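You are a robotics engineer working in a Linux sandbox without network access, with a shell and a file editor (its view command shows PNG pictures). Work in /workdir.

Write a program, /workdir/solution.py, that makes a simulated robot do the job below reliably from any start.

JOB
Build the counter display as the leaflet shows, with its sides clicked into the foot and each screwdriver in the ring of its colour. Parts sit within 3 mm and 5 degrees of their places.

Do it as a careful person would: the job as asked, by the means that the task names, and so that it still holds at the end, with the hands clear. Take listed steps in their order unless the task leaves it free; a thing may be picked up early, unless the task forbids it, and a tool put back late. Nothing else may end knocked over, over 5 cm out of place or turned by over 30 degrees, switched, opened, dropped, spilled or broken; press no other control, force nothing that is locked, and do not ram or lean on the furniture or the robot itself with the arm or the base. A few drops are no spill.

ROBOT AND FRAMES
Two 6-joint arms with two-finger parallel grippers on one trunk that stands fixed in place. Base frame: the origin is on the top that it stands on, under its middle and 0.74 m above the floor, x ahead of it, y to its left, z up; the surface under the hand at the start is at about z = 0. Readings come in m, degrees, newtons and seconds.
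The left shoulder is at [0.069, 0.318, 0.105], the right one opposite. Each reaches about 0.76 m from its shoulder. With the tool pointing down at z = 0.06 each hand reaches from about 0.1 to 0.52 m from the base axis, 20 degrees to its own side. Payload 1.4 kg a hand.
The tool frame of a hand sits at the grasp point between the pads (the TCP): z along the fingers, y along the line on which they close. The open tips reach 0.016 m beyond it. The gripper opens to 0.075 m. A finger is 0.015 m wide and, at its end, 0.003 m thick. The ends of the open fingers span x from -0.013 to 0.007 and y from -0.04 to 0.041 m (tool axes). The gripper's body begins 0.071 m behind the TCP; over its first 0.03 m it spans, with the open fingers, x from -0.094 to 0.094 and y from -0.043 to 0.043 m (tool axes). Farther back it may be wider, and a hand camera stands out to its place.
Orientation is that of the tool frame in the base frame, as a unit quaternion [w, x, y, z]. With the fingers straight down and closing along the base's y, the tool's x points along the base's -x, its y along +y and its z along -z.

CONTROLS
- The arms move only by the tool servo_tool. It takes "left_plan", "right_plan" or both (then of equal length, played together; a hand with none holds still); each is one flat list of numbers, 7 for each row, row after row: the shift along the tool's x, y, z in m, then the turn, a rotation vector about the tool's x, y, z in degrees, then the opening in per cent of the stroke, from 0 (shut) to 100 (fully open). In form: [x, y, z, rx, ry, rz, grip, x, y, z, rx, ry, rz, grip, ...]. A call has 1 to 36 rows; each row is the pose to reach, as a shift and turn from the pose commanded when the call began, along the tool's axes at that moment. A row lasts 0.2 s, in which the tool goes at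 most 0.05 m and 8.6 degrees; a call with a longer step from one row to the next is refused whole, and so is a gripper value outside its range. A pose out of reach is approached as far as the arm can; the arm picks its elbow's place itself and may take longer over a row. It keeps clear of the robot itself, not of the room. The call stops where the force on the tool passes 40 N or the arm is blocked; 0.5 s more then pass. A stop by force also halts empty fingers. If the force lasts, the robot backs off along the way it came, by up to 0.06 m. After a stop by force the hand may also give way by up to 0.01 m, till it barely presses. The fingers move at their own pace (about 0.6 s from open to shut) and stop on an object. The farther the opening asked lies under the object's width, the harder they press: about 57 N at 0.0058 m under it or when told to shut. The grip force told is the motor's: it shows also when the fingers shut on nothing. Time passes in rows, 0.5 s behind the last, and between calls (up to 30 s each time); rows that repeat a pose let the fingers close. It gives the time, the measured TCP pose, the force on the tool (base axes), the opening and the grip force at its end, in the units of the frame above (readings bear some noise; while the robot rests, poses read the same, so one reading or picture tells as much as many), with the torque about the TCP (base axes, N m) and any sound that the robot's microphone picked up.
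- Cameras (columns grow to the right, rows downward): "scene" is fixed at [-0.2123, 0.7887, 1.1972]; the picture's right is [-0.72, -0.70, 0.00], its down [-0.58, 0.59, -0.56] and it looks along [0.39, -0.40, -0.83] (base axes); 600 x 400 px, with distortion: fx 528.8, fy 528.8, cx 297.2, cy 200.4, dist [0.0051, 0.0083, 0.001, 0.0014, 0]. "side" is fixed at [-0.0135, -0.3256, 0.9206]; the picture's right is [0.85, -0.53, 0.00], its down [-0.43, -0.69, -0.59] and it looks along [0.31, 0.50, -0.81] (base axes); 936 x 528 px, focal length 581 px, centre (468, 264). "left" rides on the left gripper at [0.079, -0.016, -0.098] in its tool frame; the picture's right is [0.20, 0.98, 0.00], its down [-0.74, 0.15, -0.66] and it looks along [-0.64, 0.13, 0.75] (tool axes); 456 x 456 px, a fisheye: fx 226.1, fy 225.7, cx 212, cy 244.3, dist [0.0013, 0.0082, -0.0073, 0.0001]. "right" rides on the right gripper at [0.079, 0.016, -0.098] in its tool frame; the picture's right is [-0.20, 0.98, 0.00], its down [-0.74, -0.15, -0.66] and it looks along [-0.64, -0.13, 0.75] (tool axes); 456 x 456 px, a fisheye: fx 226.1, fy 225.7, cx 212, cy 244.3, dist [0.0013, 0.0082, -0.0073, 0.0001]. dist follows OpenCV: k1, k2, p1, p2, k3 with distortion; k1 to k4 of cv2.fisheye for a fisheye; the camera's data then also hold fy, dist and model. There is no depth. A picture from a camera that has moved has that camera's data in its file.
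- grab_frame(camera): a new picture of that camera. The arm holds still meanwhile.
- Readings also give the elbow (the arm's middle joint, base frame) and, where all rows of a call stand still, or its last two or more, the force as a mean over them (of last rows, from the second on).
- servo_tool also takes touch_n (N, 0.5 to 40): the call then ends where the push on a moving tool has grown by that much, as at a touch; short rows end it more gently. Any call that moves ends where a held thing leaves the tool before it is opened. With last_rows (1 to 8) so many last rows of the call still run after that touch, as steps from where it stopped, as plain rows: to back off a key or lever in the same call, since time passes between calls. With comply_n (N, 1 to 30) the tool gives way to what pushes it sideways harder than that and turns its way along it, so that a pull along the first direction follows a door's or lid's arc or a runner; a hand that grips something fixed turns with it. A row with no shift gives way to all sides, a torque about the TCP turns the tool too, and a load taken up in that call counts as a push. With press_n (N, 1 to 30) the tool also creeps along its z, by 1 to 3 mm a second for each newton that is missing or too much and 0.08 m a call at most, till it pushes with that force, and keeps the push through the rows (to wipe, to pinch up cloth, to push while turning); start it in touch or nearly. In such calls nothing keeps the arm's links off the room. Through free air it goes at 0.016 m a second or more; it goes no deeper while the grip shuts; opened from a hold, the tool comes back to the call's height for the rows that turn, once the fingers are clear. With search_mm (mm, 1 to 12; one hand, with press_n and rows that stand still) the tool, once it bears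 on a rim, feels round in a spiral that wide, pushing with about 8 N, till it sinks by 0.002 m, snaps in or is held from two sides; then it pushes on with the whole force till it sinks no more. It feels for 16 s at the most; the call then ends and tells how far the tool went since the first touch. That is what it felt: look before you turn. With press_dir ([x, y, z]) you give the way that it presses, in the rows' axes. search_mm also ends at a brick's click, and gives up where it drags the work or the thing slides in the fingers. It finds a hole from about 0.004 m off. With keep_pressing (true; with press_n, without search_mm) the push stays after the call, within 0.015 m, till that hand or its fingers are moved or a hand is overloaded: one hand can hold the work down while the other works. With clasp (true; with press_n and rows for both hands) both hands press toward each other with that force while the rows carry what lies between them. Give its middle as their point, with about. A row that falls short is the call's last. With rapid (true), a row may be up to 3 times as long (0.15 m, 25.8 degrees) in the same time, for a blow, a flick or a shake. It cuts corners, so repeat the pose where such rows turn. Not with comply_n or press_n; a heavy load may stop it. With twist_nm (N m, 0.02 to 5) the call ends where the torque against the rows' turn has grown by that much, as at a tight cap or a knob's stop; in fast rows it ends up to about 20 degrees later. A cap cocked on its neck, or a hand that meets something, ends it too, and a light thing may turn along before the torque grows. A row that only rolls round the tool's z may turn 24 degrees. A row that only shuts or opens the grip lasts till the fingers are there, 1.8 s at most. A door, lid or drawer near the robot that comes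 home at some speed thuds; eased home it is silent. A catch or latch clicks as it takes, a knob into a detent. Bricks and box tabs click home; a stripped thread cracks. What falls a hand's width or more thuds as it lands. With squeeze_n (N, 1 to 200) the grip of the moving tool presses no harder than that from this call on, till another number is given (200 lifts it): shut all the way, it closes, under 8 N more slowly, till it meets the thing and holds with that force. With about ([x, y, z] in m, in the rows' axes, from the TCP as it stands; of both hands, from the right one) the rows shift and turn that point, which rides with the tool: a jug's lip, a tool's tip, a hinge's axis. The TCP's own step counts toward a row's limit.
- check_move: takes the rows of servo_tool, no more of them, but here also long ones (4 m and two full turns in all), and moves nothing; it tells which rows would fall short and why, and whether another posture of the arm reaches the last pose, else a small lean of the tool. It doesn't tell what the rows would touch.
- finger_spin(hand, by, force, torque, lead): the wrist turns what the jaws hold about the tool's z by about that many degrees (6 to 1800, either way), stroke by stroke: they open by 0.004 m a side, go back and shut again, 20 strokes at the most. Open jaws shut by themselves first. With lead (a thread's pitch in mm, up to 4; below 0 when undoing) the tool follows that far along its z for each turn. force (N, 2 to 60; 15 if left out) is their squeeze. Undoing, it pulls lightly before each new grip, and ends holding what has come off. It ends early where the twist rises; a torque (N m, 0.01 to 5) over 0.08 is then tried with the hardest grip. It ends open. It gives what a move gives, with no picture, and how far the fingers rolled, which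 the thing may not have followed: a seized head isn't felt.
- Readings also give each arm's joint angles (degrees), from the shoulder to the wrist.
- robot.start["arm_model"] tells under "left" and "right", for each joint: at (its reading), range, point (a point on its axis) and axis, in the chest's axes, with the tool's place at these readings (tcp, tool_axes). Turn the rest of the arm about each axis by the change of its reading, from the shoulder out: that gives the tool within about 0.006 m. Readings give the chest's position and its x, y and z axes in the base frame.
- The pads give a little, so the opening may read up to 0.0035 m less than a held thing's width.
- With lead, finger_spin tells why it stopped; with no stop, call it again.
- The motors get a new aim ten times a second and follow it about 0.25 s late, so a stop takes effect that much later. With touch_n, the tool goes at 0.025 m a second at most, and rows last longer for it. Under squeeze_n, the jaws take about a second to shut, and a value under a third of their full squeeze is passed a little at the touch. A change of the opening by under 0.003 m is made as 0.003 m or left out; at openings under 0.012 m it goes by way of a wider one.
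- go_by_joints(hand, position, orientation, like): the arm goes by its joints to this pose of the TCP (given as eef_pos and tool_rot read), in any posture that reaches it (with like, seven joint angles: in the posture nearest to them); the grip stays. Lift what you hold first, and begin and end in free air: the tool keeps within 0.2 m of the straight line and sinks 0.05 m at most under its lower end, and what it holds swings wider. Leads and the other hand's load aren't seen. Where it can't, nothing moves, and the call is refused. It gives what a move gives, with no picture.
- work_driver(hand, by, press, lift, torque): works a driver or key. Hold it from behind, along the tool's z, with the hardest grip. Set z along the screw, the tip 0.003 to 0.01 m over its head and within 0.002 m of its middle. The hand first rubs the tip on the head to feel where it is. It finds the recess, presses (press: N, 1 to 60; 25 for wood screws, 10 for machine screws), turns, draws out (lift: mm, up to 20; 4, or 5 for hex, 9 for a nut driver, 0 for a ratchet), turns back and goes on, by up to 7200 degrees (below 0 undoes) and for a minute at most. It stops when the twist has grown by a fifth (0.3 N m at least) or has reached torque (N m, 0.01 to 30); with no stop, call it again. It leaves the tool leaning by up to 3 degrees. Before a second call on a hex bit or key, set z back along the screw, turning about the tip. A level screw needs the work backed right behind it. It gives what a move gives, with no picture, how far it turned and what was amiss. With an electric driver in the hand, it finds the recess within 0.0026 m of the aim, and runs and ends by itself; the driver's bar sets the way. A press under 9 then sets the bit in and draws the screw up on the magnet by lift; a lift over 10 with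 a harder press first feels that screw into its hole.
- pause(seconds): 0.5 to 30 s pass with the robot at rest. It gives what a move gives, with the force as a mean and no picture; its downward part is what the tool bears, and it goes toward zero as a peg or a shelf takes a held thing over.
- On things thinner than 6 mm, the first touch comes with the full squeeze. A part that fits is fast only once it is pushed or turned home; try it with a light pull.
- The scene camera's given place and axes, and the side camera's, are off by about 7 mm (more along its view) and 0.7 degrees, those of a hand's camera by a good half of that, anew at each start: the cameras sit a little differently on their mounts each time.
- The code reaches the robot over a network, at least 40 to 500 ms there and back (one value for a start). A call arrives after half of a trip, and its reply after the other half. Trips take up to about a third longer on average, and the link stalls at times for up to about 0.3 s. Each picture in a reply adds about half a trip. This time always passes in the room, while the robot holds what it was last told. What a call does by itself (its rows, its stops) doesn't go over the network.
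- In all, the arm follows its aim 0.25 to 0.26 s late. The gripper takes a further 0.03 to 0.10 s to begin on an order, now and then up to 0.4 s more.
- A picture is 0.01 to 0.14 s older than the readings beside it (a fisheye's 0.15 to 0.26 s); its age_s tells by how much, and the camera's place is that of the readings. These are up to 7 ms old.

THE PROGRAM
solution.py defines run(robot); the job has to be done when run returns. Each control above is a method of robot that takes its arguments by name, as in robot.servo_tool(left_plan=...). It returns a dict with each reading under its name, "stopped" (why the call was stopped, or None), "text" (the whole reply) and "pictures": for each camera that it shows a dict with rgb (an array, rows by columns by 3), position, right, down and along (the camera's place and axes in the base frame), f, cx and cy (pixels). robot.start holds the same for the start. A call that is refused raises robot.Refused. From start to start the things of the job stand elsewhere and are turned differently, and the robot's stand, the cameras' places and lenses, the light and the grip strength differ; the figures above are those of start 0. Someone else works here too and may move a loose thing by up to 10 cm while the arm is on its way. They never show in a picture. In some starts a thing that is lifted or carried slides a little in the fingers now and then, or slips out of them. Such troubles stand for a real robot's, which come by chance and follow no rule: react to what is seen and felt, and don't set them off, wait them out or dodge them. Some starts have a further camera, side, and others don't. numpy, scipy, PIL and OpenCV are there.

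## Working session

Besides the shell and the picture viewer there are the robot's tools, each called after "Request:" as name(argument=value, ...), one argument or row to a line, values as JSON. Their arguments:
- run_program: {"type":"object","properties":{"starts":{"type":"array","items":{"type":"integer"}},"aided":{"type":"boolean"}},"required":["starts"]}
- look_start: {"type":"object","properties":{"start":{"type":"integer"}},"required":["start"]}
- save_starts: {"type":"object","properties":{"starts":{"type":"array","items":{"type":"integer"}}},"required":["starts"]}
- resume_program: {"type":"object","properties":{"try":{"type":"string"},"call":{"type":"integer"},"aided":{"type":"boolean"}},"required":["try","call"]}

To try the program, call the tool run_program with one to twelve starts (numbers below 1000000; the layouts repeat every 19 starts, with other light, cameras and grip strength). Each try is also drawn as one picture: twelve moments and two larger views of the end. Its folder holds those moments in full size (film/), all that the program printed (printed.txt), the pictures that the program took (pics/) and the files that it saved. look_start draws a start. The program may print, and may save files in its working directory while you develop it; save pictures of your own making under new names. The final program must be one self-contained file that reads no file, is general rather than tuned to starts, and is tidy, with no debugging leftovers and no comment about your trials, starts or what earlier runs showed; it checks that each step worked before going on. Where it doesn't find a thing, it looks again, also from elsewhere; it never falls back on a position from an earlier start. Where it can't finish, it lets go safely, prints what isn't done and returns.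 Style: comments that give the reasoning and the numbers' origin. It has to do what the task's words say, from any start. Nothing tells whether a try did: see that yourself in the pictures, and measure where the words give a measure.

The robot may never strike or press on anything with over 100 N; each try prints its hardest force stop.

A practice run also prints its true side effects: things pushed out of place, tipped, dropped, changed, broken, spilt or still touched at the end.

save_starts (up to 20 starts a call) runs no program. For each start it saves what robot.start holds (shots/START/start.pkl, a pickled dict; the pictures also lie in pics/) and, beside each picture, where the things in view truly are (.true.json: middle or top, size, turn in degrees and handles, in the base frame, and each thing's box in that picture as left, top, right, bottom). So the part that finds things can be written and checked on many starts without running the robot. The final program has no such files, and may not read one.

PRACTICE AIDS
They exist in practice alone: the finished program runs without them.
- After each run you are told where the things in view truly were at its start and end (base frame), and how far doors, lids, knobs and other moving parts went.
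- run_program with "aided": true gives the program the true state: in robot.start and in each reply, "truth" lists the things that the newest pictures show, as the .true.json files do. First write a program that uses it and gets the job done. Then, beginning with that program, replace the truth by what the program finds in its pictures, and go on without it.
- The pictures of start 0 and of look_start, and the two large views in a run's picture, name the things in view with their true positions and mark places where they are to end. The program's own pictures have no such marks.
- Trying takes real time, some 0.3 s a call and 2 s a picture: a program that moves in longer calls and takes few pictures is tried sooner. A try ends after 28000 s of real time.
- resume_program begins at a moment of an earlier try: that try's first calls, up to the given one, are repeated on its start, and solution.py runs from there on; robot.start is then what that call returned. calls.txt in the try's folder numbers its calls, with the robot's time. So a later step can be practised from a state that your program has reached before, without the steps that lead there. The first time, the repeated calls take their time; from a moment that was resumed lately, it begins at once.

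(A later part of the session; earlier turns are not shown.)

```bash
cd /workdir; wc -l src/*; ls runs | tail -30
```

```text
   178 src/a_geometry.py
   271 src/b_shapes.py
   635 src/c_vision.py
   132 src/d_planner.py
   186 src/e_robot.py
   310 src/f_grasps.py
   193 src/g_handling.py
   315 src/h_job.py
  2220 total
011_start0
012_start0
013_start0
014_start0
015_start0
016_start0
017_start3
018_start0
018_start1
018_start18
018_start9
019_start0
019_start1
019_start9
020_start0
020_start1
020_start9
021_start9
022_start18
023_start1
023_start18
023_start2
024_start10
024_start18
024_start2
024_start4
024_start5
024_start6
024_start7
024_start8
```

```bash
cd /workdir; cat src/a_geometry.py src/b_shapes.py
```

```text
import cv2
import numpy as np
from scipy.spatial.transform import Rotation

MM = 0.001
HANDS = ("left", "right")


class Trouble(Exception):
    """A step did not work out; the text says what was seen or felt."""


# ---------------------------------------------------------------------------------------------
# Poses (4 x 4, m and degrees; most helpers also take stacks of them)
# ---------------------------------------------------------------------------------------------

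def turn(axis, degrees):
    """Pose that turns about axis 0, 1 or 2."""
    angle = np.radians(degrees)
    i, j = (axis + 1) % 3, (axis + 2) % 3
    out = np.zeros(np.shape(angle) + (4, 4))
    out[..., 3, 3] = out[..., axis, axis] = 1
    out[..., i, i] = out[..., j, j] = np.cos(angle)
    out[..., j, i] = np.sin(angle)
    out[..., i, j] = -np.sin(angle)
    return out


def shift(x=0.0, y=0.0, z=0.0):
    offset = np.stack(np.broadcast_arrays(x, y, z), -1)
    out = np.zeros(offset.shape[:-1] + (4, 4)) + np.eye(4)
    out[..., :3, 3] = offset
    return out


def inverse(pose):
    return np.linalg.inv(pose)


def carry(pose, points):
    """The points (n x 3) moved by the pose or by each pose of a stack."""
    return np.asarray(points, float) @ np.swapaxes(pose[..., :3, :3], -1, -2) + (
        pose[..., None, :3, 3] if np.ndim(points) > 1 else pose[..., :3, 3])


def from_step(step):
    """Pose from six numbers: shift (m) and rotation vector (rad)."""
    step = np.asarray(step, float)
    out = shift(step[..., 0], step[..., 1], step[..., 2])
    out[..., :3, :3] = Rotation.from_rotvec(step[..., 3:]).as_matrix()
    return out


def to_step(pose):
    return np.concatenate([pose[..., :3, 3], Rotation.from_matrix(pose[..., :3, :3]).as_rotvec()], -1)


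def gap(a, b):
    """How far two poses lie apart: m and degrees."""
    step = to_step(inverse(a) @ b)
    return np.linalg.norm(step[..., :3], axis=-1), np.degrees(np.linalg.norm(step[..., 3:], axis=-1))


def between(a, b, shares):
    """Poses on the straight way from a to b."""
    return a @ from_step(np.multiply.outer(shares, to_step(inverse(a) @ b)))


def adjoint(pose):
    """Takes a small step (see from_step) in the pose's own axes to one in the outer axes."""
    out = np.zeros((6, 6))
    out[:3, :3] = out[3:, 3:] = pose[:3, :3]
    out[:3, 3:] = np.cross(pose[:3, 3], pose[:3, :3].T).T
    return out


def spread(mm, degrees):
    """Standard deviations of a step; each argument is one number or three."""
    return np.r_[np.broadcast_to(mm, 3) * MM, np.radians(np.broadcast_to(degrees, 3))]


def heading(direction):
    return np.degrees(np.arctan2(direction[..., 1], direction[..., 0]))


def wrap(degrees):
    return (degrees + 180) % 360 - 180


def unit(vectors):
    return vectors / np.maximum(np.linalg.norm(vectors, axis=-1, keepdims=True), 1e-12)


def ramp(x, zero, one):
    return np.clip((x - zero) / (one - zero), 0, 1)


def box_distance(local, half):
    beyond = np.abs(local) - half
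    return np.linalg.norm(np.maximum(beyond, 0), axis=-1) + np.minimum(beyond.max(-1), 0)


def grid(*axes):
    """All combinations of the given values, one flat array for each argument."""
    return [a.ravel() for a in np.meshgrid(*axes, indexing="ij")]


# ---------------------------------------------------------------------------------------------
# Kinematics. Lengths and ranges are those of robot.start["arm_model"] with its joints put upright.
# Joints: base yaw, shoulder, elbow, wrist pitch, wrist yaw, roll, in the same sense for both arms.
# ---------------------------------------------------------------------------------------------

SHOULDER_OUT, UPPER_ARM, FOREARM, FOREARM_RISE, WRIST = 0.02, 0.264, 0.245, 0.06, 0.074
WRIST_TO_TCP = shift(0.044, 0, 0.1663)
DOWN = turn(1, 180)
JOINT_LOW = np.array([-148.0, -88, 2, -88, -88, -118])
JOINT_HIGH = np.array([148.0, 118, 175, 88, 88, 118])


def link_poses(base, q):
    """Poses of turret, upper arm, forearm, wrist and tool."""
    turret = base @ turn(2, q[..., 0])
    upper = turret @ shift(SHOULDER_OUT) @ turn(1, q[..., 1])
    fore = upper @ shift(z=UPPER_ARM) @ turn(1, q[..., 2] - 90)
    wrist = fore @ shift(FOREARM, 0, FOREARM_RISE) @ turn(1, q[..., 3] - 90)
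    tool = wrist @ shift(z=-WRIST) @ turn(0, -q[..., 4]) @ DOWN @ turn(2, q[..., 5]) @ WRIST_TO_TCP
    return turret, upper, fore, wrist, tool


def joint_axes(base, q):
    """The steps of the tool in base axes (see from_step) for one radian of each joint: 6 x 6."""
    turret, upper, fore, wrist, tool = link_poses(base, q)
    centre = wrist @ shift(z=-WRIST)
    frames = [(turret, 2, 1), (upper, 1, 1), (fore, 1, 1), (wrist, 1, 1), (centre, 0, -1),
              (tool @ inverse(WRIST_TO_TCP), 2, 1)]
    return np.stack([sign * adjoint(frame)[:, 3 + axis] for frame, axis, sign in frames], 1)


def weight_torques(q):
    """Rough torques (N m) of the arm's own weight on its joints; only their trend matters."""
    shoulder, fore, pitch = np.radians(np.moveaxis(np.cumsum(q[..., 1:4], -1), -1, 0))
    yaw, roll = np.radians(q[..., 4]), np.radians(q[..., 5])
    on_pitch = np.sin(pitch) * (0.8 + 0.45 * np.cos(yaw))
    on_elbow = on_pitch + 4.0 * np.sin(fore) - 1.1 * np.cos(fore)
    return np.stack([0 * yaw, on_elbow + 7.2 * np.sin(shoulder), on_elbow, on_pitch, 0.45 * np.cos(pitch) * np.sin(yaw),
                     -0.07 * np.sin(pitch) * np.sin(roll)], -1)


def solve_joints(base, tool):
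    """Joint angles (elbow up) for a tool pose, and the degrees left to the nearest limit."""
    tool = inverse(base) @ tool
    centre = (tool @ inverse(WRIST_TO_TCP))[..., :3, 3]
    yaw = heading(centre)
    along = (turn(2, -yaw) @ tool)[..., :3, 2]
    wrist_yaw = -np.degrees(np.arcsin(np.clip(along[..., 1], -1, 1)))
    pitch = (np.arctan2(along[..., 0], along[..., 2]) + 0.5) % (2 * np.pi) - 0.5
    radius = np.hypot(centre[..., 0], centre[..., 1])
    out = radius - SHOULDER_OUT - WRIST * np.sin(pitch)
    up = centre[..., 2] - WRIST * np.cos(pitch)
    fore = np.hypot(FOREARM, FOREARM_RISE)
    cosine = (out ** 2 + up ** 2 - UPPER_ARM ** 2 - fore ** 2) / (2 * UPPER_ARM * fore)
    bend = np.arccos(np.clip(cosine, -1, 1))
    shoulder = np.degrees(np.arctan2(out, up) - np.arctan2(fore * np.sin(bend), UPPER_ARM + fore * np.cos(bend)))
    elbow = np.degrees(bend + np.arctan2(FOREARM_RISE, FOREARM))
    pitch = np.degrees(pitch)
    rest = inverse(turn(2, yaw) @ turn(1, pitch - 180) @ turn(0, -wrist_yaw) @ DOWN) @ tool
    q = np.stack([yaw, shoulder, elbow, pitch - shoulder - elbow, wrist_yaw, heading(rest[..., :3, 0])], -1)
    return q, np.where(cosine < 1, joint_room(q), -1.0)


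def joint_room(q):
    """Degrees to the nearest limit. Postures near the singular ones (elbow stretched, wrist turned
    square, wrist over the base axis) count as limits: small tool moves need wide joint moves there."""
    room = np.minimum(q - JOINT_LOW, JOINT_HIGH - q).min(-1)
    shoulder, fore, pitch = np.radians(np.moveaxis(np.cumsum(q[..., 1:4], -1), -1, 0))
    radius = (SHOULDER_OUT + UPPER_ARM * np.sin(shoulder) + FOREARM * np.sin(fore)
              - FOREARM_RISE * np.cos(fore) + WRIST * np.sin(pitch))
    return np.minimum.reduce([room, (q[..., 2] - 25) / 2, 78 - np.abs(q[..., 4]), (radius - 0.09) * 300])


# ---------------------------------------------------------------------------------------------
# Shapes, in mm. Outer sizes are the parts' own; details were measured in rectified close-ups.
# ---------------------------------------------------------------------------------------------

PURPLE, WOOD, RED, BLUE, YELLOW, GREEN, ORANGE, STEEL, BLACK, PAPER = range(10)
# Kinds of edge: between two faces, round a dark opening, between two colours on one face, and one
# that is always seen against the background.
RIM, OPENING, PRINT, OUTLINE = range(4)


class Shape:
    """What the cameras and the planner know of a thing."""

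    def __init__(self):
        self.edges = np.zeros((0, 15))   # point, tangent, the normals of both faces, colour, kind, slack
        self.probes = np.zeros((0, 5))   # point, colour, +1 where that colour must be and -1 where not
        self.boxes = np.zeros((0, 2, 3))  # middle, half size
        self.shrink = 0.6 * MM           # the boxes hide the thing's own edges only this far inside
        self.proof = 0.7                 # the share of its edges that a picture must bear out
        self.stances = [(np.eye(4), spread(0.1, 0.05))]   # how it may rest, and how exactly

    def edge(self, a, b, normal, other, colour, kind=RIM, spacing=4.0, slack=1.0):
        """Samples along a straight edge. For an opening or a print, `other` points away from the colour."""
        a, b = np.asarray(a, float), np.asarray(b, float)
        length = np.linalg.norm(b - a)
        count = max(1, int(length / spacing))
        points = a + np.outer(np.linspace(0, 1, count + 2)[1:-1], b - a)
        rest = np.r_[(b - a) / length, unit(np.asarray(normal, float)), unit(np.asarray(other, float)), colour, kind, slack]
        self.edges = np.vstack([self.edges, np.c_[points * MM, np.tile(rest, (count, 1))]])

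    def outline(self, corners, normal, colour, kind, spacing=4.0, hole=False):
        """A closed line on a face, anticlockwise about its normal; the colour lies outside a hole."""
        corners = np.asarray(corners, float)
        for a, b in zip(corners, np.roll(corners, -1, 0)):
            self.edge(a, b, normal, np.cross(b - a, normal) * (-1 if hole else 1), colour, kind, spacing)

    def prism(self, corners, depth, colour, spacing=4.0):
        """A flat part: corners of one face, anticlockwise about `depth`, which leads to the other."""
        corners, depth = np.asarray(corners, float), np.asarray(depth, float)
        outward = unit(np.cross(np.roll(corners, -1, 0) - corners, depth))
        for k, (a, b) in enumerate(zip(corners, np.roll(corners, -1, 0))):
            if np.linalg.norm(b - a) > 4:
                self.edge(a, b, -depth, outward[k], colour, spacing=spacing)
                self.edge(a + depth, b + depth, depth, outward[k], colour, spacing=spacing)
            if np.cross(outward[k - 1], outward[k]) @ depth > 0:
                self.edge(a, a + depth, outward[k - 1], outward[k], colour, spacing=min(spacing, 3.0))

    def loft(self, profile, sides, colour, spacing=3.0):
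        """A faceted round part about z from (z, radius) pairs, with corners on the y axis."""
        angles = np.radians(90 + 360 * np.arange(sides) / sides)
        spokes = np.c_[np.cos(angles), np.sin(angles), np.zeros(sides)]
        rings = [spokes * radius + [0, 0, z] for z, radius in profile]
        for low, high in zip(rings, rings[1:]):
            faces = np.cross(np.roll(low, -1, 0) - low, high - low)
            for k in range(sides):
                self.edge(low[k], high[k], faces[k - 1], faces[k], colour, spacing=spacing)
        return rings

    def box(self, low, high):
        low, high = np.array(low) * MM, np.array(high) * MM
        self.boxes = np.concatenate([self.boxes, [[(low + high) / 2, np.abs(high - low) / 2]]])

    def probe(self, x, y, z, colour, sign=1):
        points = np.stack(grid(x, y, z), -1) * MM
        self.probes = np.vstack([self.probes, np.c_[points, np.tile([colour, sign], (len(points), 1))]])

    def skin(self, spacing=0.012):
        """Points all over the boxes, for the planner."""
        out = []
        for middle, half in self.boxes:
            axes = [np.linspace(-h, h, int(2 * h / spacing) + 2) for h in half]
            points = np.stack(grid(*axes), -1)
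            out.append(middle + points[(np.abs(points) > half - 1e-6).sum(1) >= 2])
        return np.vstack(out)


def rectangle(half_x, half_y, z, y=0.0):
    return [(-half_x, y - half_y, z), (half_x, y - half_y, z), (half_x, y + half_y, z), (-half_x, y + half_y, z)]


def circle(radius, y, z, sides):
    """A polygon whose sides touch the circle at their middles, where the samples lie."""
    angles = np.linspace(0, 2 * np.pi, sides, endpoint=False)
    radius = radius / np.cos(np.pi / sides)
    return np.c_[radius * np.cos(angles), y + radius * np.sin(angles), np.full(sides, z)]


def board(half_x, half_y, height, colour, spacing):
    shape = Shape()
    shape.prism(rectangle(half_x, half_y, 0), (0, 0, height), colour, spacing)
    shape.box((-half_x, -half_y, 0), (half_x, half_y, height))
    return shape


# The display's axes: x to its back, y to the left as seen from the front, z up.
SIDE_Y, FOOT_TOP, RAIL_TOP, REST_TOP = 110, 26, 14, 25
TAB_DEPTH, TENON_HEIGHT, POST_TOP, FORK_X, FORK_BOTTOM = 19, 16, 170, 51, 136
STEPS = {"three-hole rail": (12, 96), "two-hole rail": (-38, 48)}   # tenon's x, step's height on the side
# Ring colours and their y, as in the leaflet's view from above.
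RINGS = {"three-hole rail": {RED: 72, BLUE: 0, YELLOW: -72}, "two-hole rail": {GREEN: 36, ORANGE: -36}}
DRIVERS = {"yellow driver": YELLOW, "blue driver": BLUE, "red driver": RED,   # in the leaflet's order
           "orange driver": ORANGE, "green driver": GREEN}
# The rest's slots, as the poses of what stands in them.
IN_REST = {"first side": shift(-0.04, 0.07, REST_TOP * MM), "second side": shift(-0.04, 0, REST_TOP * MM),
           "sign": shift(0, -0.07, 0.005) @ turn(2, 90)}


def foot_shape():
    shape = board(66, 130, FOOT_TOP, PURPLE, 5)
    for y in (-SIDE_Y, SIDE_Y):
        shape.outline(rectangle(35.3, 4.9, FOOT_TOP, y), (0, 0, 1), PURPLE, OPENING, 2.5, hole=True)
    shape.probe(np.linspace(-58, 58, 5), [-123, -90, -45, 0, 45, 90, 123], FOOT_TOP, PURPLE)
    shape.probe([-80, 80], np.linspace(-120, 120, 7), FOOT_TOP / 2, PURPLE, -1)
    shape.probe(np.linspace(-55, 55, 4), [-144, 144], FOOT_TOP / 2, PURPLE, -1)
    return shape


def rail_shape(rings):
    shape = board(20, 128, RAIL_TOP, WOOD, 4)
    for y in (-SIDE_Y, SIDE_Y):
        shape.outline(rectangle(10.3, 4.9, RAIL_TOP, y), (0, 0, 1), WOOD, OPENING, 2.5, hole=True)
    for colour, y in rings.items():
        shape.outline(circle(18, y, RAIL_TOP, 28), (0, 0, 1), colour, PRINT)
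        shape.outline(circle(5.5, y, RAIL_TOP, 8), (0, 0, 1), colour, PRINT, hole=True)
        shape.probe([-9, 9], [y - 9, y + 9], RAIL_TOP, colour)
        shape.probe([-12, 12], y, RAIL_TOP, colour)
        shape.probe(0, [y - 12, y + 12], RAIL_TOP, colour)
        shape.probe([-12, 12], [y - 25, y + 25], RAIL_TOP, WOOD)
    shape.probe([-14, 14], [-122, -100, 100, 122], RAIL_TOP, WOOD)
    shape.probe([-32, 32], np.linspace(-120, 120, 7), RAIL_TOP / 2, WOOD, -1)
    shape.probe(0, [-140, 140], RAIL_TOP / 2, WOOD, -1)
    return shape


def side_shape():
    """The origin lies midway between the shoulders that sit on the foot."""
    def tenon(x, z):
        top = z + TENON_HEIGHT
        return [(x - 10, z), (x - 10, top - 2), (x - 8, top), (x + 8, top), (x + 10, top - 2), (x + 10, z)]

    profile = [(-62, 0), (-62, 48), *tenon(*STEPS["two-hole rail"]), (-14, 48), (-14, 96),
               *tenon(*STEPS["three-hole rail"]), (40, 96), (40, POST_TOP), (46, POST_TOP), (48, POST_TOP - 3),
               (48, FORK_BOTTOM), (54, FORK_BOTTOM), (54, POST_TOP - 3), (56, POST_TOP), (62, POST_TOP), (62, 0),
               (35, 0), (35, 3 - TAB_DEPTH), (32, -TAB_DEPTH), (-32, -TAB_DEPTH), (-35, 3 - TAB_DEPTH), (-35, 0)]
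    shape = Shape()
    shape.stances = [(shift(z=REST_TOP * MM), spread(0.7, (2.5, 0.5, 0)))]   # it can lean in its slot
    shape.prism([(x, -4.5, z) for x, z in profile], (0, 9, 0), WOOD, 3.5)
    for x0, x1, z0, z1 in [(-35, 35, -TAB_DEPTH, 0), (-62, 62, 0, 48), (-14, 62, 48, 96), (-48, -28, 48, 64),
                           (2, 22, 96, 112), (40, 62, 96, POST_TOP)]:
        shape.box((x0, -4.5, z0), (x1, 4.5, z1))
    shape.probe([-56, -30, 0, 30, 56], 0, [8, 40], WOOD)
    shape.probe([-7, 25, 56], 0, [65, 90], WOOD)
    shape.probe([46, 56], 0, [110, 130], WOOD)
    shape.probe([44, 58], 0, [150, 165], WOOD)
    shape.probe(-38, 0, 57, WOOD)
    shape.probe(12, 0, 105, WOOD)
    for x, z in [(-72, 35), (-60, 62), (-38, 78), (-26, 90), (-10, 110), (12, 126), (28, 140), (28, 165),
                 (51, 182), (73, 165), (73, 130), (73, 95), (73, 60)]:
        shape.probe(x, 0, z, WOOD, -1)
    return shape


def sign_shape():
    """The origin lies at the middle of the lower edge. Both faces bear the same print."""
    shape = board(2.5, 130, 110, PURPLE, 5)
    shape.stances = [(shift(z=5 * MM), spread(0.7, (0.3, 2.5, 0)))]
    shape.probe(0, np.linspace(-118, 118, 7), [22, 98], PURPLE)
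    shape.probe(0, [-118, 118], [47, 72], PURPLE)
    shape.probe(0, np.linspace(-118, 118, 7), 120, PURPLE, -1)
    shape.probe(0, [-140, 140], [30, 60, 95], PURPLE, -1)
    return shape


def rest_shape():
    shape = board(138, 88, REST_TOP, WOOD, 6)
    shape.probe(np.linspace(-128, 128, 6), [-40, 35, 80], REST_TOP, WOOD)
    shape.probe([-152, 152], np.linspace(-75, 75, 4), 12, WOOD, -1)
    shape.probe(np.linspace(-120, 120, 5), [-102, 102], 12, WOOD, -1)
    return shape


def driver_shape(colour, stubby):
    """z runs from the handle's front face toward its butt; lying on a flat, x is up."""
    if stubby:
        handle, butt, shaft, blade, radius = [(0, 10), (5, 14.4), (9, 14.4), (18, 11.5), (29, 14.4), (39, 14.4), (50, 11)], 56, 40, 13, 3.0
    else:
        handle, butt, shaft, blade, radius = [(0, 9.5), (6, 14.4), (12, 14.4), (30, 11), (52, 14.4), (93, 14.4)], 100, 100, 12, 2.75
    shape = Shape()
    shape.shaft, shape.butt, shape.shrink = shaft * MM, butt * MM, 5 * MM
    shape.stances = [(shift(z=12.5 * MM) @ turn(1, -90), spread(0.3, (2, 0.5, 0)))]
    rings = shape.loft(handle, 6, colour)
    for k in range(6):
        for ring, inner, kind in ((rings[0], rings[1], RIM), (rings[-1], rings[-2], PRINT)):
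            along = ring[k] - ring[k - 1]
            face = np.cross(along, (inner[k] - ring[k]) * (1 if kind == RIM else -1))
            shape.edge(ring[k - 1], ring[k], face, (0, 0, -1 if kind == RIM else 1), colour, kind, 3)
    shape.loft([(blade - shaft, radius), (0, radius)], 12, STEEL, 4)
    shape.loft([(1 - shaft, radius - 0.8), (blade - shaft, radius - 0.4)], 12, BLACK, 2)
    shape.box((-12.5, -14.4, 0), (12.5, 14.4, butt))
    shape.box((-radius, -radius, -shaft), (radius, radius, 0))
    for z in np.linspace(6, butt - 13, 6):
        shape.probe(0, [-7, 7], z, colour)
        shape.probe(0, [-22, 22], z, colour, -1)
    shape.probe(0, [-7, 7], [-14, butt + 8], colour, -1)
    return shape


LEAFLET_LEAN = 26.8   # an A3 sheet (297 mm) that stands 265 mm high


def leaflet_shape():
    """The origin lies at the middle of the lower edge, z up the sheet, x into it."""
    shape = Shape()
    shape.outline([(0, 210, 1), (0, -210, 1), (0, -210, 297), (0, 210, 297)], (-1, 0, 0), PAPER, PRINT, 8)
    shape.stances = [(turn(1, LEAFLET_LEAN), spread(1, (0.2, 1, 0)))]
    shape.proof = 0.45   # it hardly stands out from the wall
    shape.box((0, -210, 0), (3, 210, 297))
    shape.probe(0, [-195, -10, 20, 195], [8, 40, 80], PAPER)
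    shape.probe(0, np.linspace(-190, 190, 7), -14, PAPER, -1)
    shape.probe(0, [-224, 224], [10, 40], PAPER, -1)
    shape.probe(0, np.linspace(-155, -45, 5), 76, PURPLE)
    shape.probe(0, [-150, -50], 30, WOOD)
    shape.probe(0, np.linspace(-155, -45, 5), [7, 105], PURPLE, -1)
    return shape


def finger_shape(width):
    """The outlines of both fingers in the tool's axes, measured in the hand cameras' pictures."""
    corners = np.array([(-53.6, 2.5, -40.4), (-17.8, 0.06, -0.85), (-4.2, 0, 14.4), (7, 0, 14.3),
                        (6.8, 2.76, 13.9), (7.2, 7.3, -13.1), (7.3, 22.4, -49.5)])
    outward = [(0, -1, 0), (0, -1, 0), (0, -1, 1), (0, 0, 1), (0, 1, 0), (0, 1, 0)]
    shape = Shape()
    for mirror in ([1, 1, 1], [1, -1, 1]):
        line = (corners + [0, width / MM / 2, 0]) * mirror
        for a, b, away in zip(line, line[1:], outward):
            shape.edge(a, b, (0, 0, 0), np.multiply(away, mirror), BLACK, OUTLINE, 3)
    return shape


def arm_boxes(width):
    """What hides things from a camera: boxes round each link of link_poses."""
    turret, upper, fore, wrist, tool = [Shape() for _ in range(5)]
    turret.box((-45, -45, -105), (55, 45, 35))
    upper.box((-38, -45, -30), (38, 45, 300))
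    fore.box((-35, -40, -35), (275, 40, 95))
    wrist.box((-35, -35, -105), (105, 35, 35))
    tool.box((-95, -57, -92), (8, 57, -60))
    tool.box((-95, -32, -210), (-10, 32, -92))
    for side in (-1, 1):
        for back, thick, low, high in [(-18, 6, 0, 16), (-32, 9, -15, 0), (-46, 16, -30, -15),
                                       (-60, 22, -45, -30), (-88, 28, -62, -45)]:
            tool.box((back, side * width / MM / 2, low), (8.5, side * (width / MM / 2 + thick), high))
    return [link.boxes for link in (turret, upper, fore, wrist, tool)]


def arm_spheres(width):
    """Spheres (middle and radius, m) that fill the upper arm, forearm, wrist and hand."""
    upper = [(0, 0, z, 42) for z in (150, 210, 264)]
    fore = [(40, 0, 40, 38), *((x, 0, 60, 34) for x in (90, 130, 170, 210, 245))]
    wrist = [(0, 0, -40, 30), (0, 0, -74, 32), (45, 0, -74, 32), (75, 0, -74, 32)]
    hand = [(x, y, -82, 15) for x in (-80, -56, -32, -8) for y in (-30, -10, 10, 30)]
    hand += [(-44, 0, z, 30) for z in (-110, -135, -160)] + [(-80, 0, -103, 20)]
    hand += [(x, 0, -126, 13) for x in (0, 20, 40, 60)]
    for side in (-1, 1):
        for z, back, thick in [(13.5, -6, 4), (7, -12, 4.5), (0, -18, 5.2), (-8, -25, 6.6), (-17, -33, 9),
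                               (-27, -42, 13), (-39, -53, 18), (-52, -70, 23), (-63, -94, 22)]:
            hand += [(x, side * (width / MM + thick) / 2, z, thick / 2)
                     for x in np.linspace(back + thick / 2, 7.5 - thick / 2, 4)]
    return [np.array(spheres) * MM for spheres in (upper, fore, wrist, hand)]
```

```bash
cd /workdir; sed -n 1,330p src/c_vision.py
```

```text
# ---------------------------------------------------------------------------------------------
# Pictures
# ---------------------------------------------------------------------------------------------

# ln(red / green) and ln(blue / green) of each material once the table is made grey, the share of
# that which is left where the surface shines, and the scatter.
COLOURS = {PURPLE: (0.95, 0.62, 0.4, 0.16), WOOD: (0.27, -0.45, 0.65, 0.1), RED: (1.4, -0.3, 0.55, 0.2),
           BLUE: (-0.55, 0.72, 0.5, 0.17), YELLOW: (0.22, -1.8, 0.55, 0.17), GREEN: (-0.9, -0.68, 0.55, 0.18),
           ORANGE: (0.75, -0.85, 0.7, 0.13), PAPER: (0.05, -0.08, 0.0, 0.1)}


def chroma(rgb):
    logs = np.log(rgb + 3)   # the 3 counts keep the grain of dark pixels from looking like colour
    return logs[..., ::2] - logs[..., 1:2]


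def sample(image, pixels):
    """Interpolated values at pixels (rows x columns x 2)."""
    return cv2.remap(image, pixels.astype(np.float32), None, cv2.INTER_LINEAR, borderMode=cv2.BORDER_REPLICATE)


def hidden(eye, points, boxes):
    """Which points lie behind one of the boxes (a stack of poses, and half sizes)."""
    poses, half = boxes
    local = inverse(poses)
    start = carry(local, eye)[:, None].astype(np.float32)
    way = carry(local, points).astype(np.float32) - start
    way[way == 0] = 1e-9
    middle, reach = -start / way, np.abs(half[:, None].astype(np.float32) / way)
    enter, leave = (middle - reach).max(-1), (middle + reach).min(-1)
    return ((enter < leave) & (enter < 1) & (enter > 0)).any(0)


class Picture:
    def __init__(self, camera, data):
        self.camera, self.data = camera, data
        self.fisheye = data.get("model") == "fisheye"
        self.rgb = data["rgb"].astype(np.float32)
        self.tones = np.sqrt(self.rgb)   # evens out the grain between light and dark
        self.maps = {}

    def pixels(self, local):
        """Where points in the camera's axes are drawn."""
        data, k = self.data, self.data.get("dist", np.zeros(5))
        x, y, z = np.moveaxis(local, -1, 0)
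        if self.fisheye:
            radius = np.hypot(x, y) + 1e-12
            angle = np.minimum(np.arctan2(radius, z), 1.4)
            scale = angle * np.polyval([*k[3::-1], 1], angle * angle) / radius
            x, y = x * scale, y * scale
        else:
            x, y = np.clip([x, y] / np.maximum(z, 1e-3), -2, 2)
            square = x * x + y * y
            scale = np.polyval([k[4], k[1], k[0], 1], square)
            x, y = (x * scale + 2 * k[2] * x * y + k[3] * (square + 2 * x * x),
                    y * scale + 2 * k[3] * x * y + k[2] * (square + 2 * y * y))
        return np.stack([data["f"] * x + data["cx"], data.get("fy", data["f"]) * y + data["cy"]], -1)

    def within(self, pixels, margin=3):
        size = np.array(self.rgb.shape[1::-1])
        inside = ((pixels > margin) & (pixels < size - 1 - margin)).all(-1)
        if self.fisheye:   # the corners beyond the lens's circle are black
            inside &= np.linalg.norm(pixels - size / 2, axis=-1) < 0.52 * size[0] - margin
        return inside

    def balance(self, eye):
        """Takes the colour cast off: the table, gathered over this camera's pictures, is grey."""
        table = np.stack(grid(np.arange(0.05, 0.5, 0.02), np.arange(-0.4, 0.5, 0.02), 0.0), -1)
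        pixels = self.pixels(carry(inverse(eye), table))
        smooth = cv2.GaussianBlur(self.rgb, (0, 0), 0.6)
        seen = sample(smooth, pixels[None])[0][self.within(pixels)]
        greys = chroma(seen)[(np.abs(chroma(seen)).max(-1) < 0.25) & (seen.min(-1) > 55)]
        self.camera.greys = np.vstack([self.camera.greys, greys])[:3000]
        self.chroma = chroma(smooth) - np.median(self.camera.greys, 0).astype(np.float32)
        self.light = smooth.max(-1)

    def likeness(self, colour):
        """How well each pixel fits the material: 0 to 1."""
        if colour not in self.maps:
            grey = ramp(np.abs(self.chroma).max(-1), 0.45, 0.25)
            if colour == BLACK:
                value = grey * ramp(self.light, 90, 60)
            elif colour == STEEL:
                value = grey
            else:
                a, b, faded, scatter = COLOURS[colour]
                share = np.clip(self.chroma @ np.float32([a, b]) / (a * a + b * b), faded, 1.3)
                miss = np.hypot(self.chroma[..., 0] - share * a, self.chroma[..., 1] - share * b)
                value = ramp(miss, 1.6 * scatter, 0.7 * scatter)
                if colour == PAPER:
                    value = value * ramp(self.light / np.median(self.light[self.light > 55]), 1.05, 1.3)
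            self.maps[colour] = value.astype(np.float32)
        return self.maps[colour]

    def probe(self, shape, poses, eye, boxes):
        """For each pose of a stack: how much of the shape's colours the picture shows (-1 to 1),
        and the share of its probes that are in view."""
        pixels = self.pixels(carry(inverse(eye) @ poses, shape.probes[:, :3]))
        seen = self.within(pixels) & (sample(self.blocked(eye, boxes), pixels) < 0.5)
        total, share = np.zeros((2, len(poses)))
        colours, signs = shape.probes[:, 3:].T
        wanted = np.unique(colours[signs > 0])
        for colour in wanted:
            values = sample(self.likeness(int(colour)), pixels)
            inner, outer = (colours == colour) & (signs > 0), (colours == colour) & (signs < 0)
            total += ((2 * values - 1) * seen)[:, inner].mean(1)
            share += seen[:, inner].mean(1)
            if outer.any():
                total -= (values * seen)[:, outer].mean(1)
        return total / len(wanted), share / len(wanted)

    def blocked(self, eye, boxes):
        """A mask of what the arms cover."""
        if "arms" not in self.maps:
            mask = np.zeros(self.rgb.shape[:2], np.float32)
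            spread = np.stack(grid(*[np.linspace(-1, 1, 4)] * 3), -1)
            for pose, half in zip(*boxes):
                local = carry(inverse(eye) @ pose, spread * half)
                if (local[:, 2] > 0.02).sum() > 8:
                    cv2.fillConvexPoly(mask, cv2.convexHull(self.pixels(local[local[:, 2] > 0.02]).astype(np.int32)), 1)
            self.maps["arms"] = mask
        return self.maps["arms"]

    def trace(self, pixels, normals, reach, colours, kinds):
        """Looks along each normal, `reach` pixels either way, for the edge that is expected there.
        Gives how far out it lies and how clear it is (0 to 1)."""
        steps = np.arange(-np.ceil(reach.max()) - 3, np.ceil(reach.max()) + 3.1, 0.5)
        lines = pixels[:, None] + steps[:, None] * normals[:, None]
        along = (normals[:, ::-1] * [1, -1])[:, None]
        tones = sum(sample(self.tones, lines + k * along) for k in (-0.8, 0, 0.8)) / 3
        change = cv2.GaussianBlur(tones[:, 2:] - tones[:, :-2], (5, 1), 1.0)[:, 4:-4]
        contrast = np.linalg.norm(change, axis=-1)
        like = np.zeros(lines.shape[:2], np.float32)
        for colour in np.unique(colours):
            like[colours == colour] = sample(self.likeness(int(colour)), lines[colours == colour])
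        inner = np.maximum(like[:, 2:-8], like[:, :-10] * 0.8)
        outer = np.minimum(like[:, 8:-2], like[:, 10:])
        kind, darker = kinds[:, None], change.sum(-1) < 0
        fits = np.select([kind == RIM, kind == OPENING, colours[:, None] == STEEL],
                         [0.7 * np.maximum(inner, outer) * (0.4 + 0.6 * np.minimum(inner, outer)), inner * darker, 0.7],
                         inner * (1 - 0.55 * outer))
        peak = np.zeros_like(fits, bool)
        peak[:, 1:-1] = (contrast[:, 1:-1] >= contrast[:, :-2]) & (contrast[:, 1:-1] > contrast[:, 2:])
        steps = steps[5:-5]
        clear = peak * fits * ramp(contrast, 0.12, 0.4) * (0.6 + 0.4 * ramp(contrast, 0.4, 2.0))
        clear = clear * (np.abs(steps) <= reach[:, None])
        best = np.clip((clear * np.exp(-0.7 * (steps / reach[:, None]) ** 2)).argmax(1), 1, len(steps) - 2)
        rows = np.arange(len(best))
        before, at, after = (contrast[rows, best + k] for k in (-1, 0, 1))
        fine = np.clip(0.5 * (before - after) / np.minimum(before - 2 * at + after, -1e-6), -0.5, 0.5)
        return steps[best] + 0.5 * fine, clear[rows, best]


# ---------------------------------------------------------------------------------------------
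# What is known of the room. One Kalman filter holds the things, the cameras and the arms' own
# errors, so that each picture of any thing also tells where the hand truly is.
# ---------------------------------------------------------------------------------------------

SLOP = spread(1.2, 0.3)   # how far a hand lies from where the model of its arm's errors puts it


class Node:
    """A camera or a thing: its pose in its parent's axes (or the base's), known only roughly."""

    def __init__(self, world, name, parent=None, pose=None, shape=None, sigma=np.zeros(6)):
        self.world, self.name, self.parent, self.pose, self.shape = world, name, parent, pose, shape
        self.span = world.allot(self, sigma)
        self.greys = np.zeros((1, 2))
        self.lost = None   # where it last was, while it is missing

    def place(self):
        own = self.pose @ from_step(self.world.trial[self.span][:6])
        return self.parent.place() @ own if self.parent else own

    def slope(self):
        """The node's step in base axes for each of the filter's unknowns."""
        out = self.parent.slope() if self.parent else np.zeros((6, len(self.world.trial)))
        out[:, self.span] += adjoint(self.place())
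        return out

    def commit(self):
        if self.pose is not None:
            self.pose = self.pose @ from_step(self.world.trial[self.span][:6])

    def loosen(self, sigma, about=np.eye(4)):
        """Allows for an unseen move about a frame given in the node's axes."""
        span, root = slice(self.span.start, self.span.start + 6), adjoint(about) * sigma
        self.world.cover[span, span] += root @ root.T

    def reset(self, parent, pose, sigma):
        self.parent, self.pose, self.lost = parent, pose, None
        self.world.cover[self.span] = self.world.cover[:, self.span] = 0
        self.loosen(sigma)

    def attach(self, parent):
        """Gives the node another parent; its place and what is known of it stay."""
        place, change = self.place(), np.eye(len(self.world.trial))
        change[self.span] = adjoint(inverse(place)) @ (self.slope() - (parent.slope() if parent else 0))
        self.world.cover = change @ self.world.cover @ change.T
        self.parent, self.pose = parent, inverse(parent.place()) @ place if parent else place

    def turn_over(self, symmetry):
        """Swaps the pose for one that looks the same."""
        change = np.eye(len(self.world.trial))
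        change[self.span, self.span] = adjoint(inverse(symmetry))
        self.pose, self.world.cover = self.pose @ symmetry, change @ self.world.cover @ change.T

    def settle(self, stance, sigma):
        """Takes it as measured that the thing rests in this stance: at that height and level."""
        self.attach(None)
        world, frame = self.world, self.place() @ inverse(stance)
        level = shift(*frame[:2, 3]) @ turn(2, heading(frame[:3, 0]))
        rows = (adjoint(inverse(level)) @ self.slope())[2:5] / sigma[2:5, None]
        gain = np.linalg.solve(rows @ world.cover @ rows.T + np.eye(3), rows @ world.cover).T
        world.trial = -gain @ (to_step(inverse(level) @ frame)[2:5] / sigma[2:5])
        world.commit(world.cover - gain @ rows @ world.cover)

    def lose(self, fallen=False):
        """Marks the thing as missing. Unless it has fallen, its old place stays out of bounds."""
        self.lost = self.place()
        if fallen:
            self.parent = self.pose = None

    def distance(self, points):
        """How far each point lies from the thing's boxes."""
        local = carry(inverse(self.place()), points)[..., None, :] - self.shape.boxes[:, 0]
        return box_distance(local, self.shape.boxes[:, 1]).min(-1)

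    def pose_in(self, ancestor):
        return np.eye(4) if self is ancestor else self.parent.pose_in(ancestor) @ self.pose

    def root(self):
        return self.parent.root() if self.parent else self

    def rides(self, other):
        return self is other or (self.parent is not None and self.parent.rides(other))


class Arm(Node):
    """The tool's true pose. Behind a small leftover step (the node's own pose), the unknowns are
    each joint's zero error, each joint's sag per N m, and a step of the whole arm."""

    def __init__(self, world, hand, start):
        sigma = np.r_[SLOP, np.radians([1, 1, 1, 3, 3, 3]), np.radians([0, 0.1, 0.2, 0.6, 0.6, 0.6]), spread(5, 0.5)]
        super().__init__(world, hand, None, np.eye(4), None, sigma)
        self.errors = np.r_[np.zeros(6), np.radians([0, 0.05, 0.15, 0.4, 0.6, 0.6]), np.zeros(6)]
        self.base = shift(0.06, 0.3 if hand == "left" else -0.3, 0.1051)
        # Pointing down, the tips are off by millimetres though the angles are off by degrees: the
        # arm's step largely undoes the zero errors there.
        usual = self.base @ shift(0.3, 0, -0.05) @ DOWN
        axes, tie = joint_axes(self.base, solve_joints(self.base, usual)[0]), np.eye(len(sigma))
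        tie[18:21, 6:12] = -(axes[:3] + np.cross(axes[3:].T, usual[:3, 3]).T)
        world.cover[self.span, self.span] = (tie * sigma) @ (tie * sigma).T
        self.read_joints = None
        self.note(start)
        self.aim = self.read
        # Only the mount is taken from a picture's data: its place and the tool's reading are about
        # 1 mm apart, so mixing the two would spoil every aim.
        self.camera = Node(world, hand, self, inverse(self.read) @ camera_pose(start["pictures"][hand]), sigma=spread(3, 0.3))

    def note(self, reply):
        """Takes a new reading. The farther the joints went, the less of the leftover step stays."""
        w, x, y, z = reply[self.name + "_tool_rot"]
        self.read, self.width = shift(*reply[self.name + "_eef_pos"]), reply[self.name + "_width"]
        self.read[:3, :3] = Rotation.from_quat([x, y, z, w]).as_matrix()
        joints = solve_joints(self.base, self.read)[0]
        if self.read_joints is not None:
            self.slacken(np.exp(-np.linalg.norm(joints - self.read_joints) / 40))
        self.read_joints = joints

    def slacken(self, keep):
        own = slice(self.span.start, self.span.start + 6)
        self.pose = from_step(keep * to_step(self.pose))
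        self.world.cover[own] *= keep
        self.world.cover[:, own] *= keep
        self.loosen(SLOP * np.sqrt(1 - keep ** 2))

    def truth(self, read_joints):
        """The arm's true base and joint angles for read ones."""
        zero, sag, step = (self.errors + self.world.trial[self.span][6:]).reshape(3, 6)
        return self.base @ from_step(step), read_joints + np.degrees(zero + sag * weight_torques(read_joints))

    def links(self, read_joints):
        *links, tool = link_poses(*self.truth(read_joints))
        return [*links, tool @ super().place()]

    def place(self):
        return self.links(self.read_joints)[-1]

    def solve(self, tool):
        """The joint readings at which the tool truly has this pose, and their room to the limits."""
        true, room = solve_joints(self.truth(self.read_joints)[0], tool @ inverse(self.pose))
        read = true
        for _ in range(2):
            read = read + true - self.truth(read)[1]
        return read, np.minimum(room, joint_room(read))

    def slope(self):
        base, joints = self.truth(self.read_joints)
        axes, out = joint_axes(base, joints), np.zeros((6, len(self.world.trial)))
        out[:, self.span] = np.c_[adjoint(self.place()), axes, axes * weight_torques(self.read_joints), adjoint(base)]
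        return out

    def commit(self):
        super().commit()
        self.errors = self.errors + self.world.trial[self.span][6:]

    def boxes(self, joints=None):
        links = self.links(self.read_joints if joints is None else joints)
        return gather([(pose, boxes, 0) for pose, boxes in zip(links, arm_boxes(self.width))])


def camera_pose(data):
    out = shift(*data["position"])
    out[:3, :3] = Rotation.from_matrix(np.c_[data["right"], data["down"], data["along"]]).as_matrix()
    return out


def gather(items):
    """Poses and half sizes of all boxes, from (pose, boxes, shrink) triples."""
    return (np.concatenate([pose @ shift(*boxes[:, 0].T) for pose, boxes, _ in items]),
            np.concatenate([np.maximum(boxes[:, 1] - shrink, 1e-5) for _, boxes, shrink in items]))


def join(*boxes):
    return tuple(np.concatenate(part) for part in zip(*boxes))


class Sight:
    """The edges of one thing that a picture should show, and how the picture bears them out."""
```

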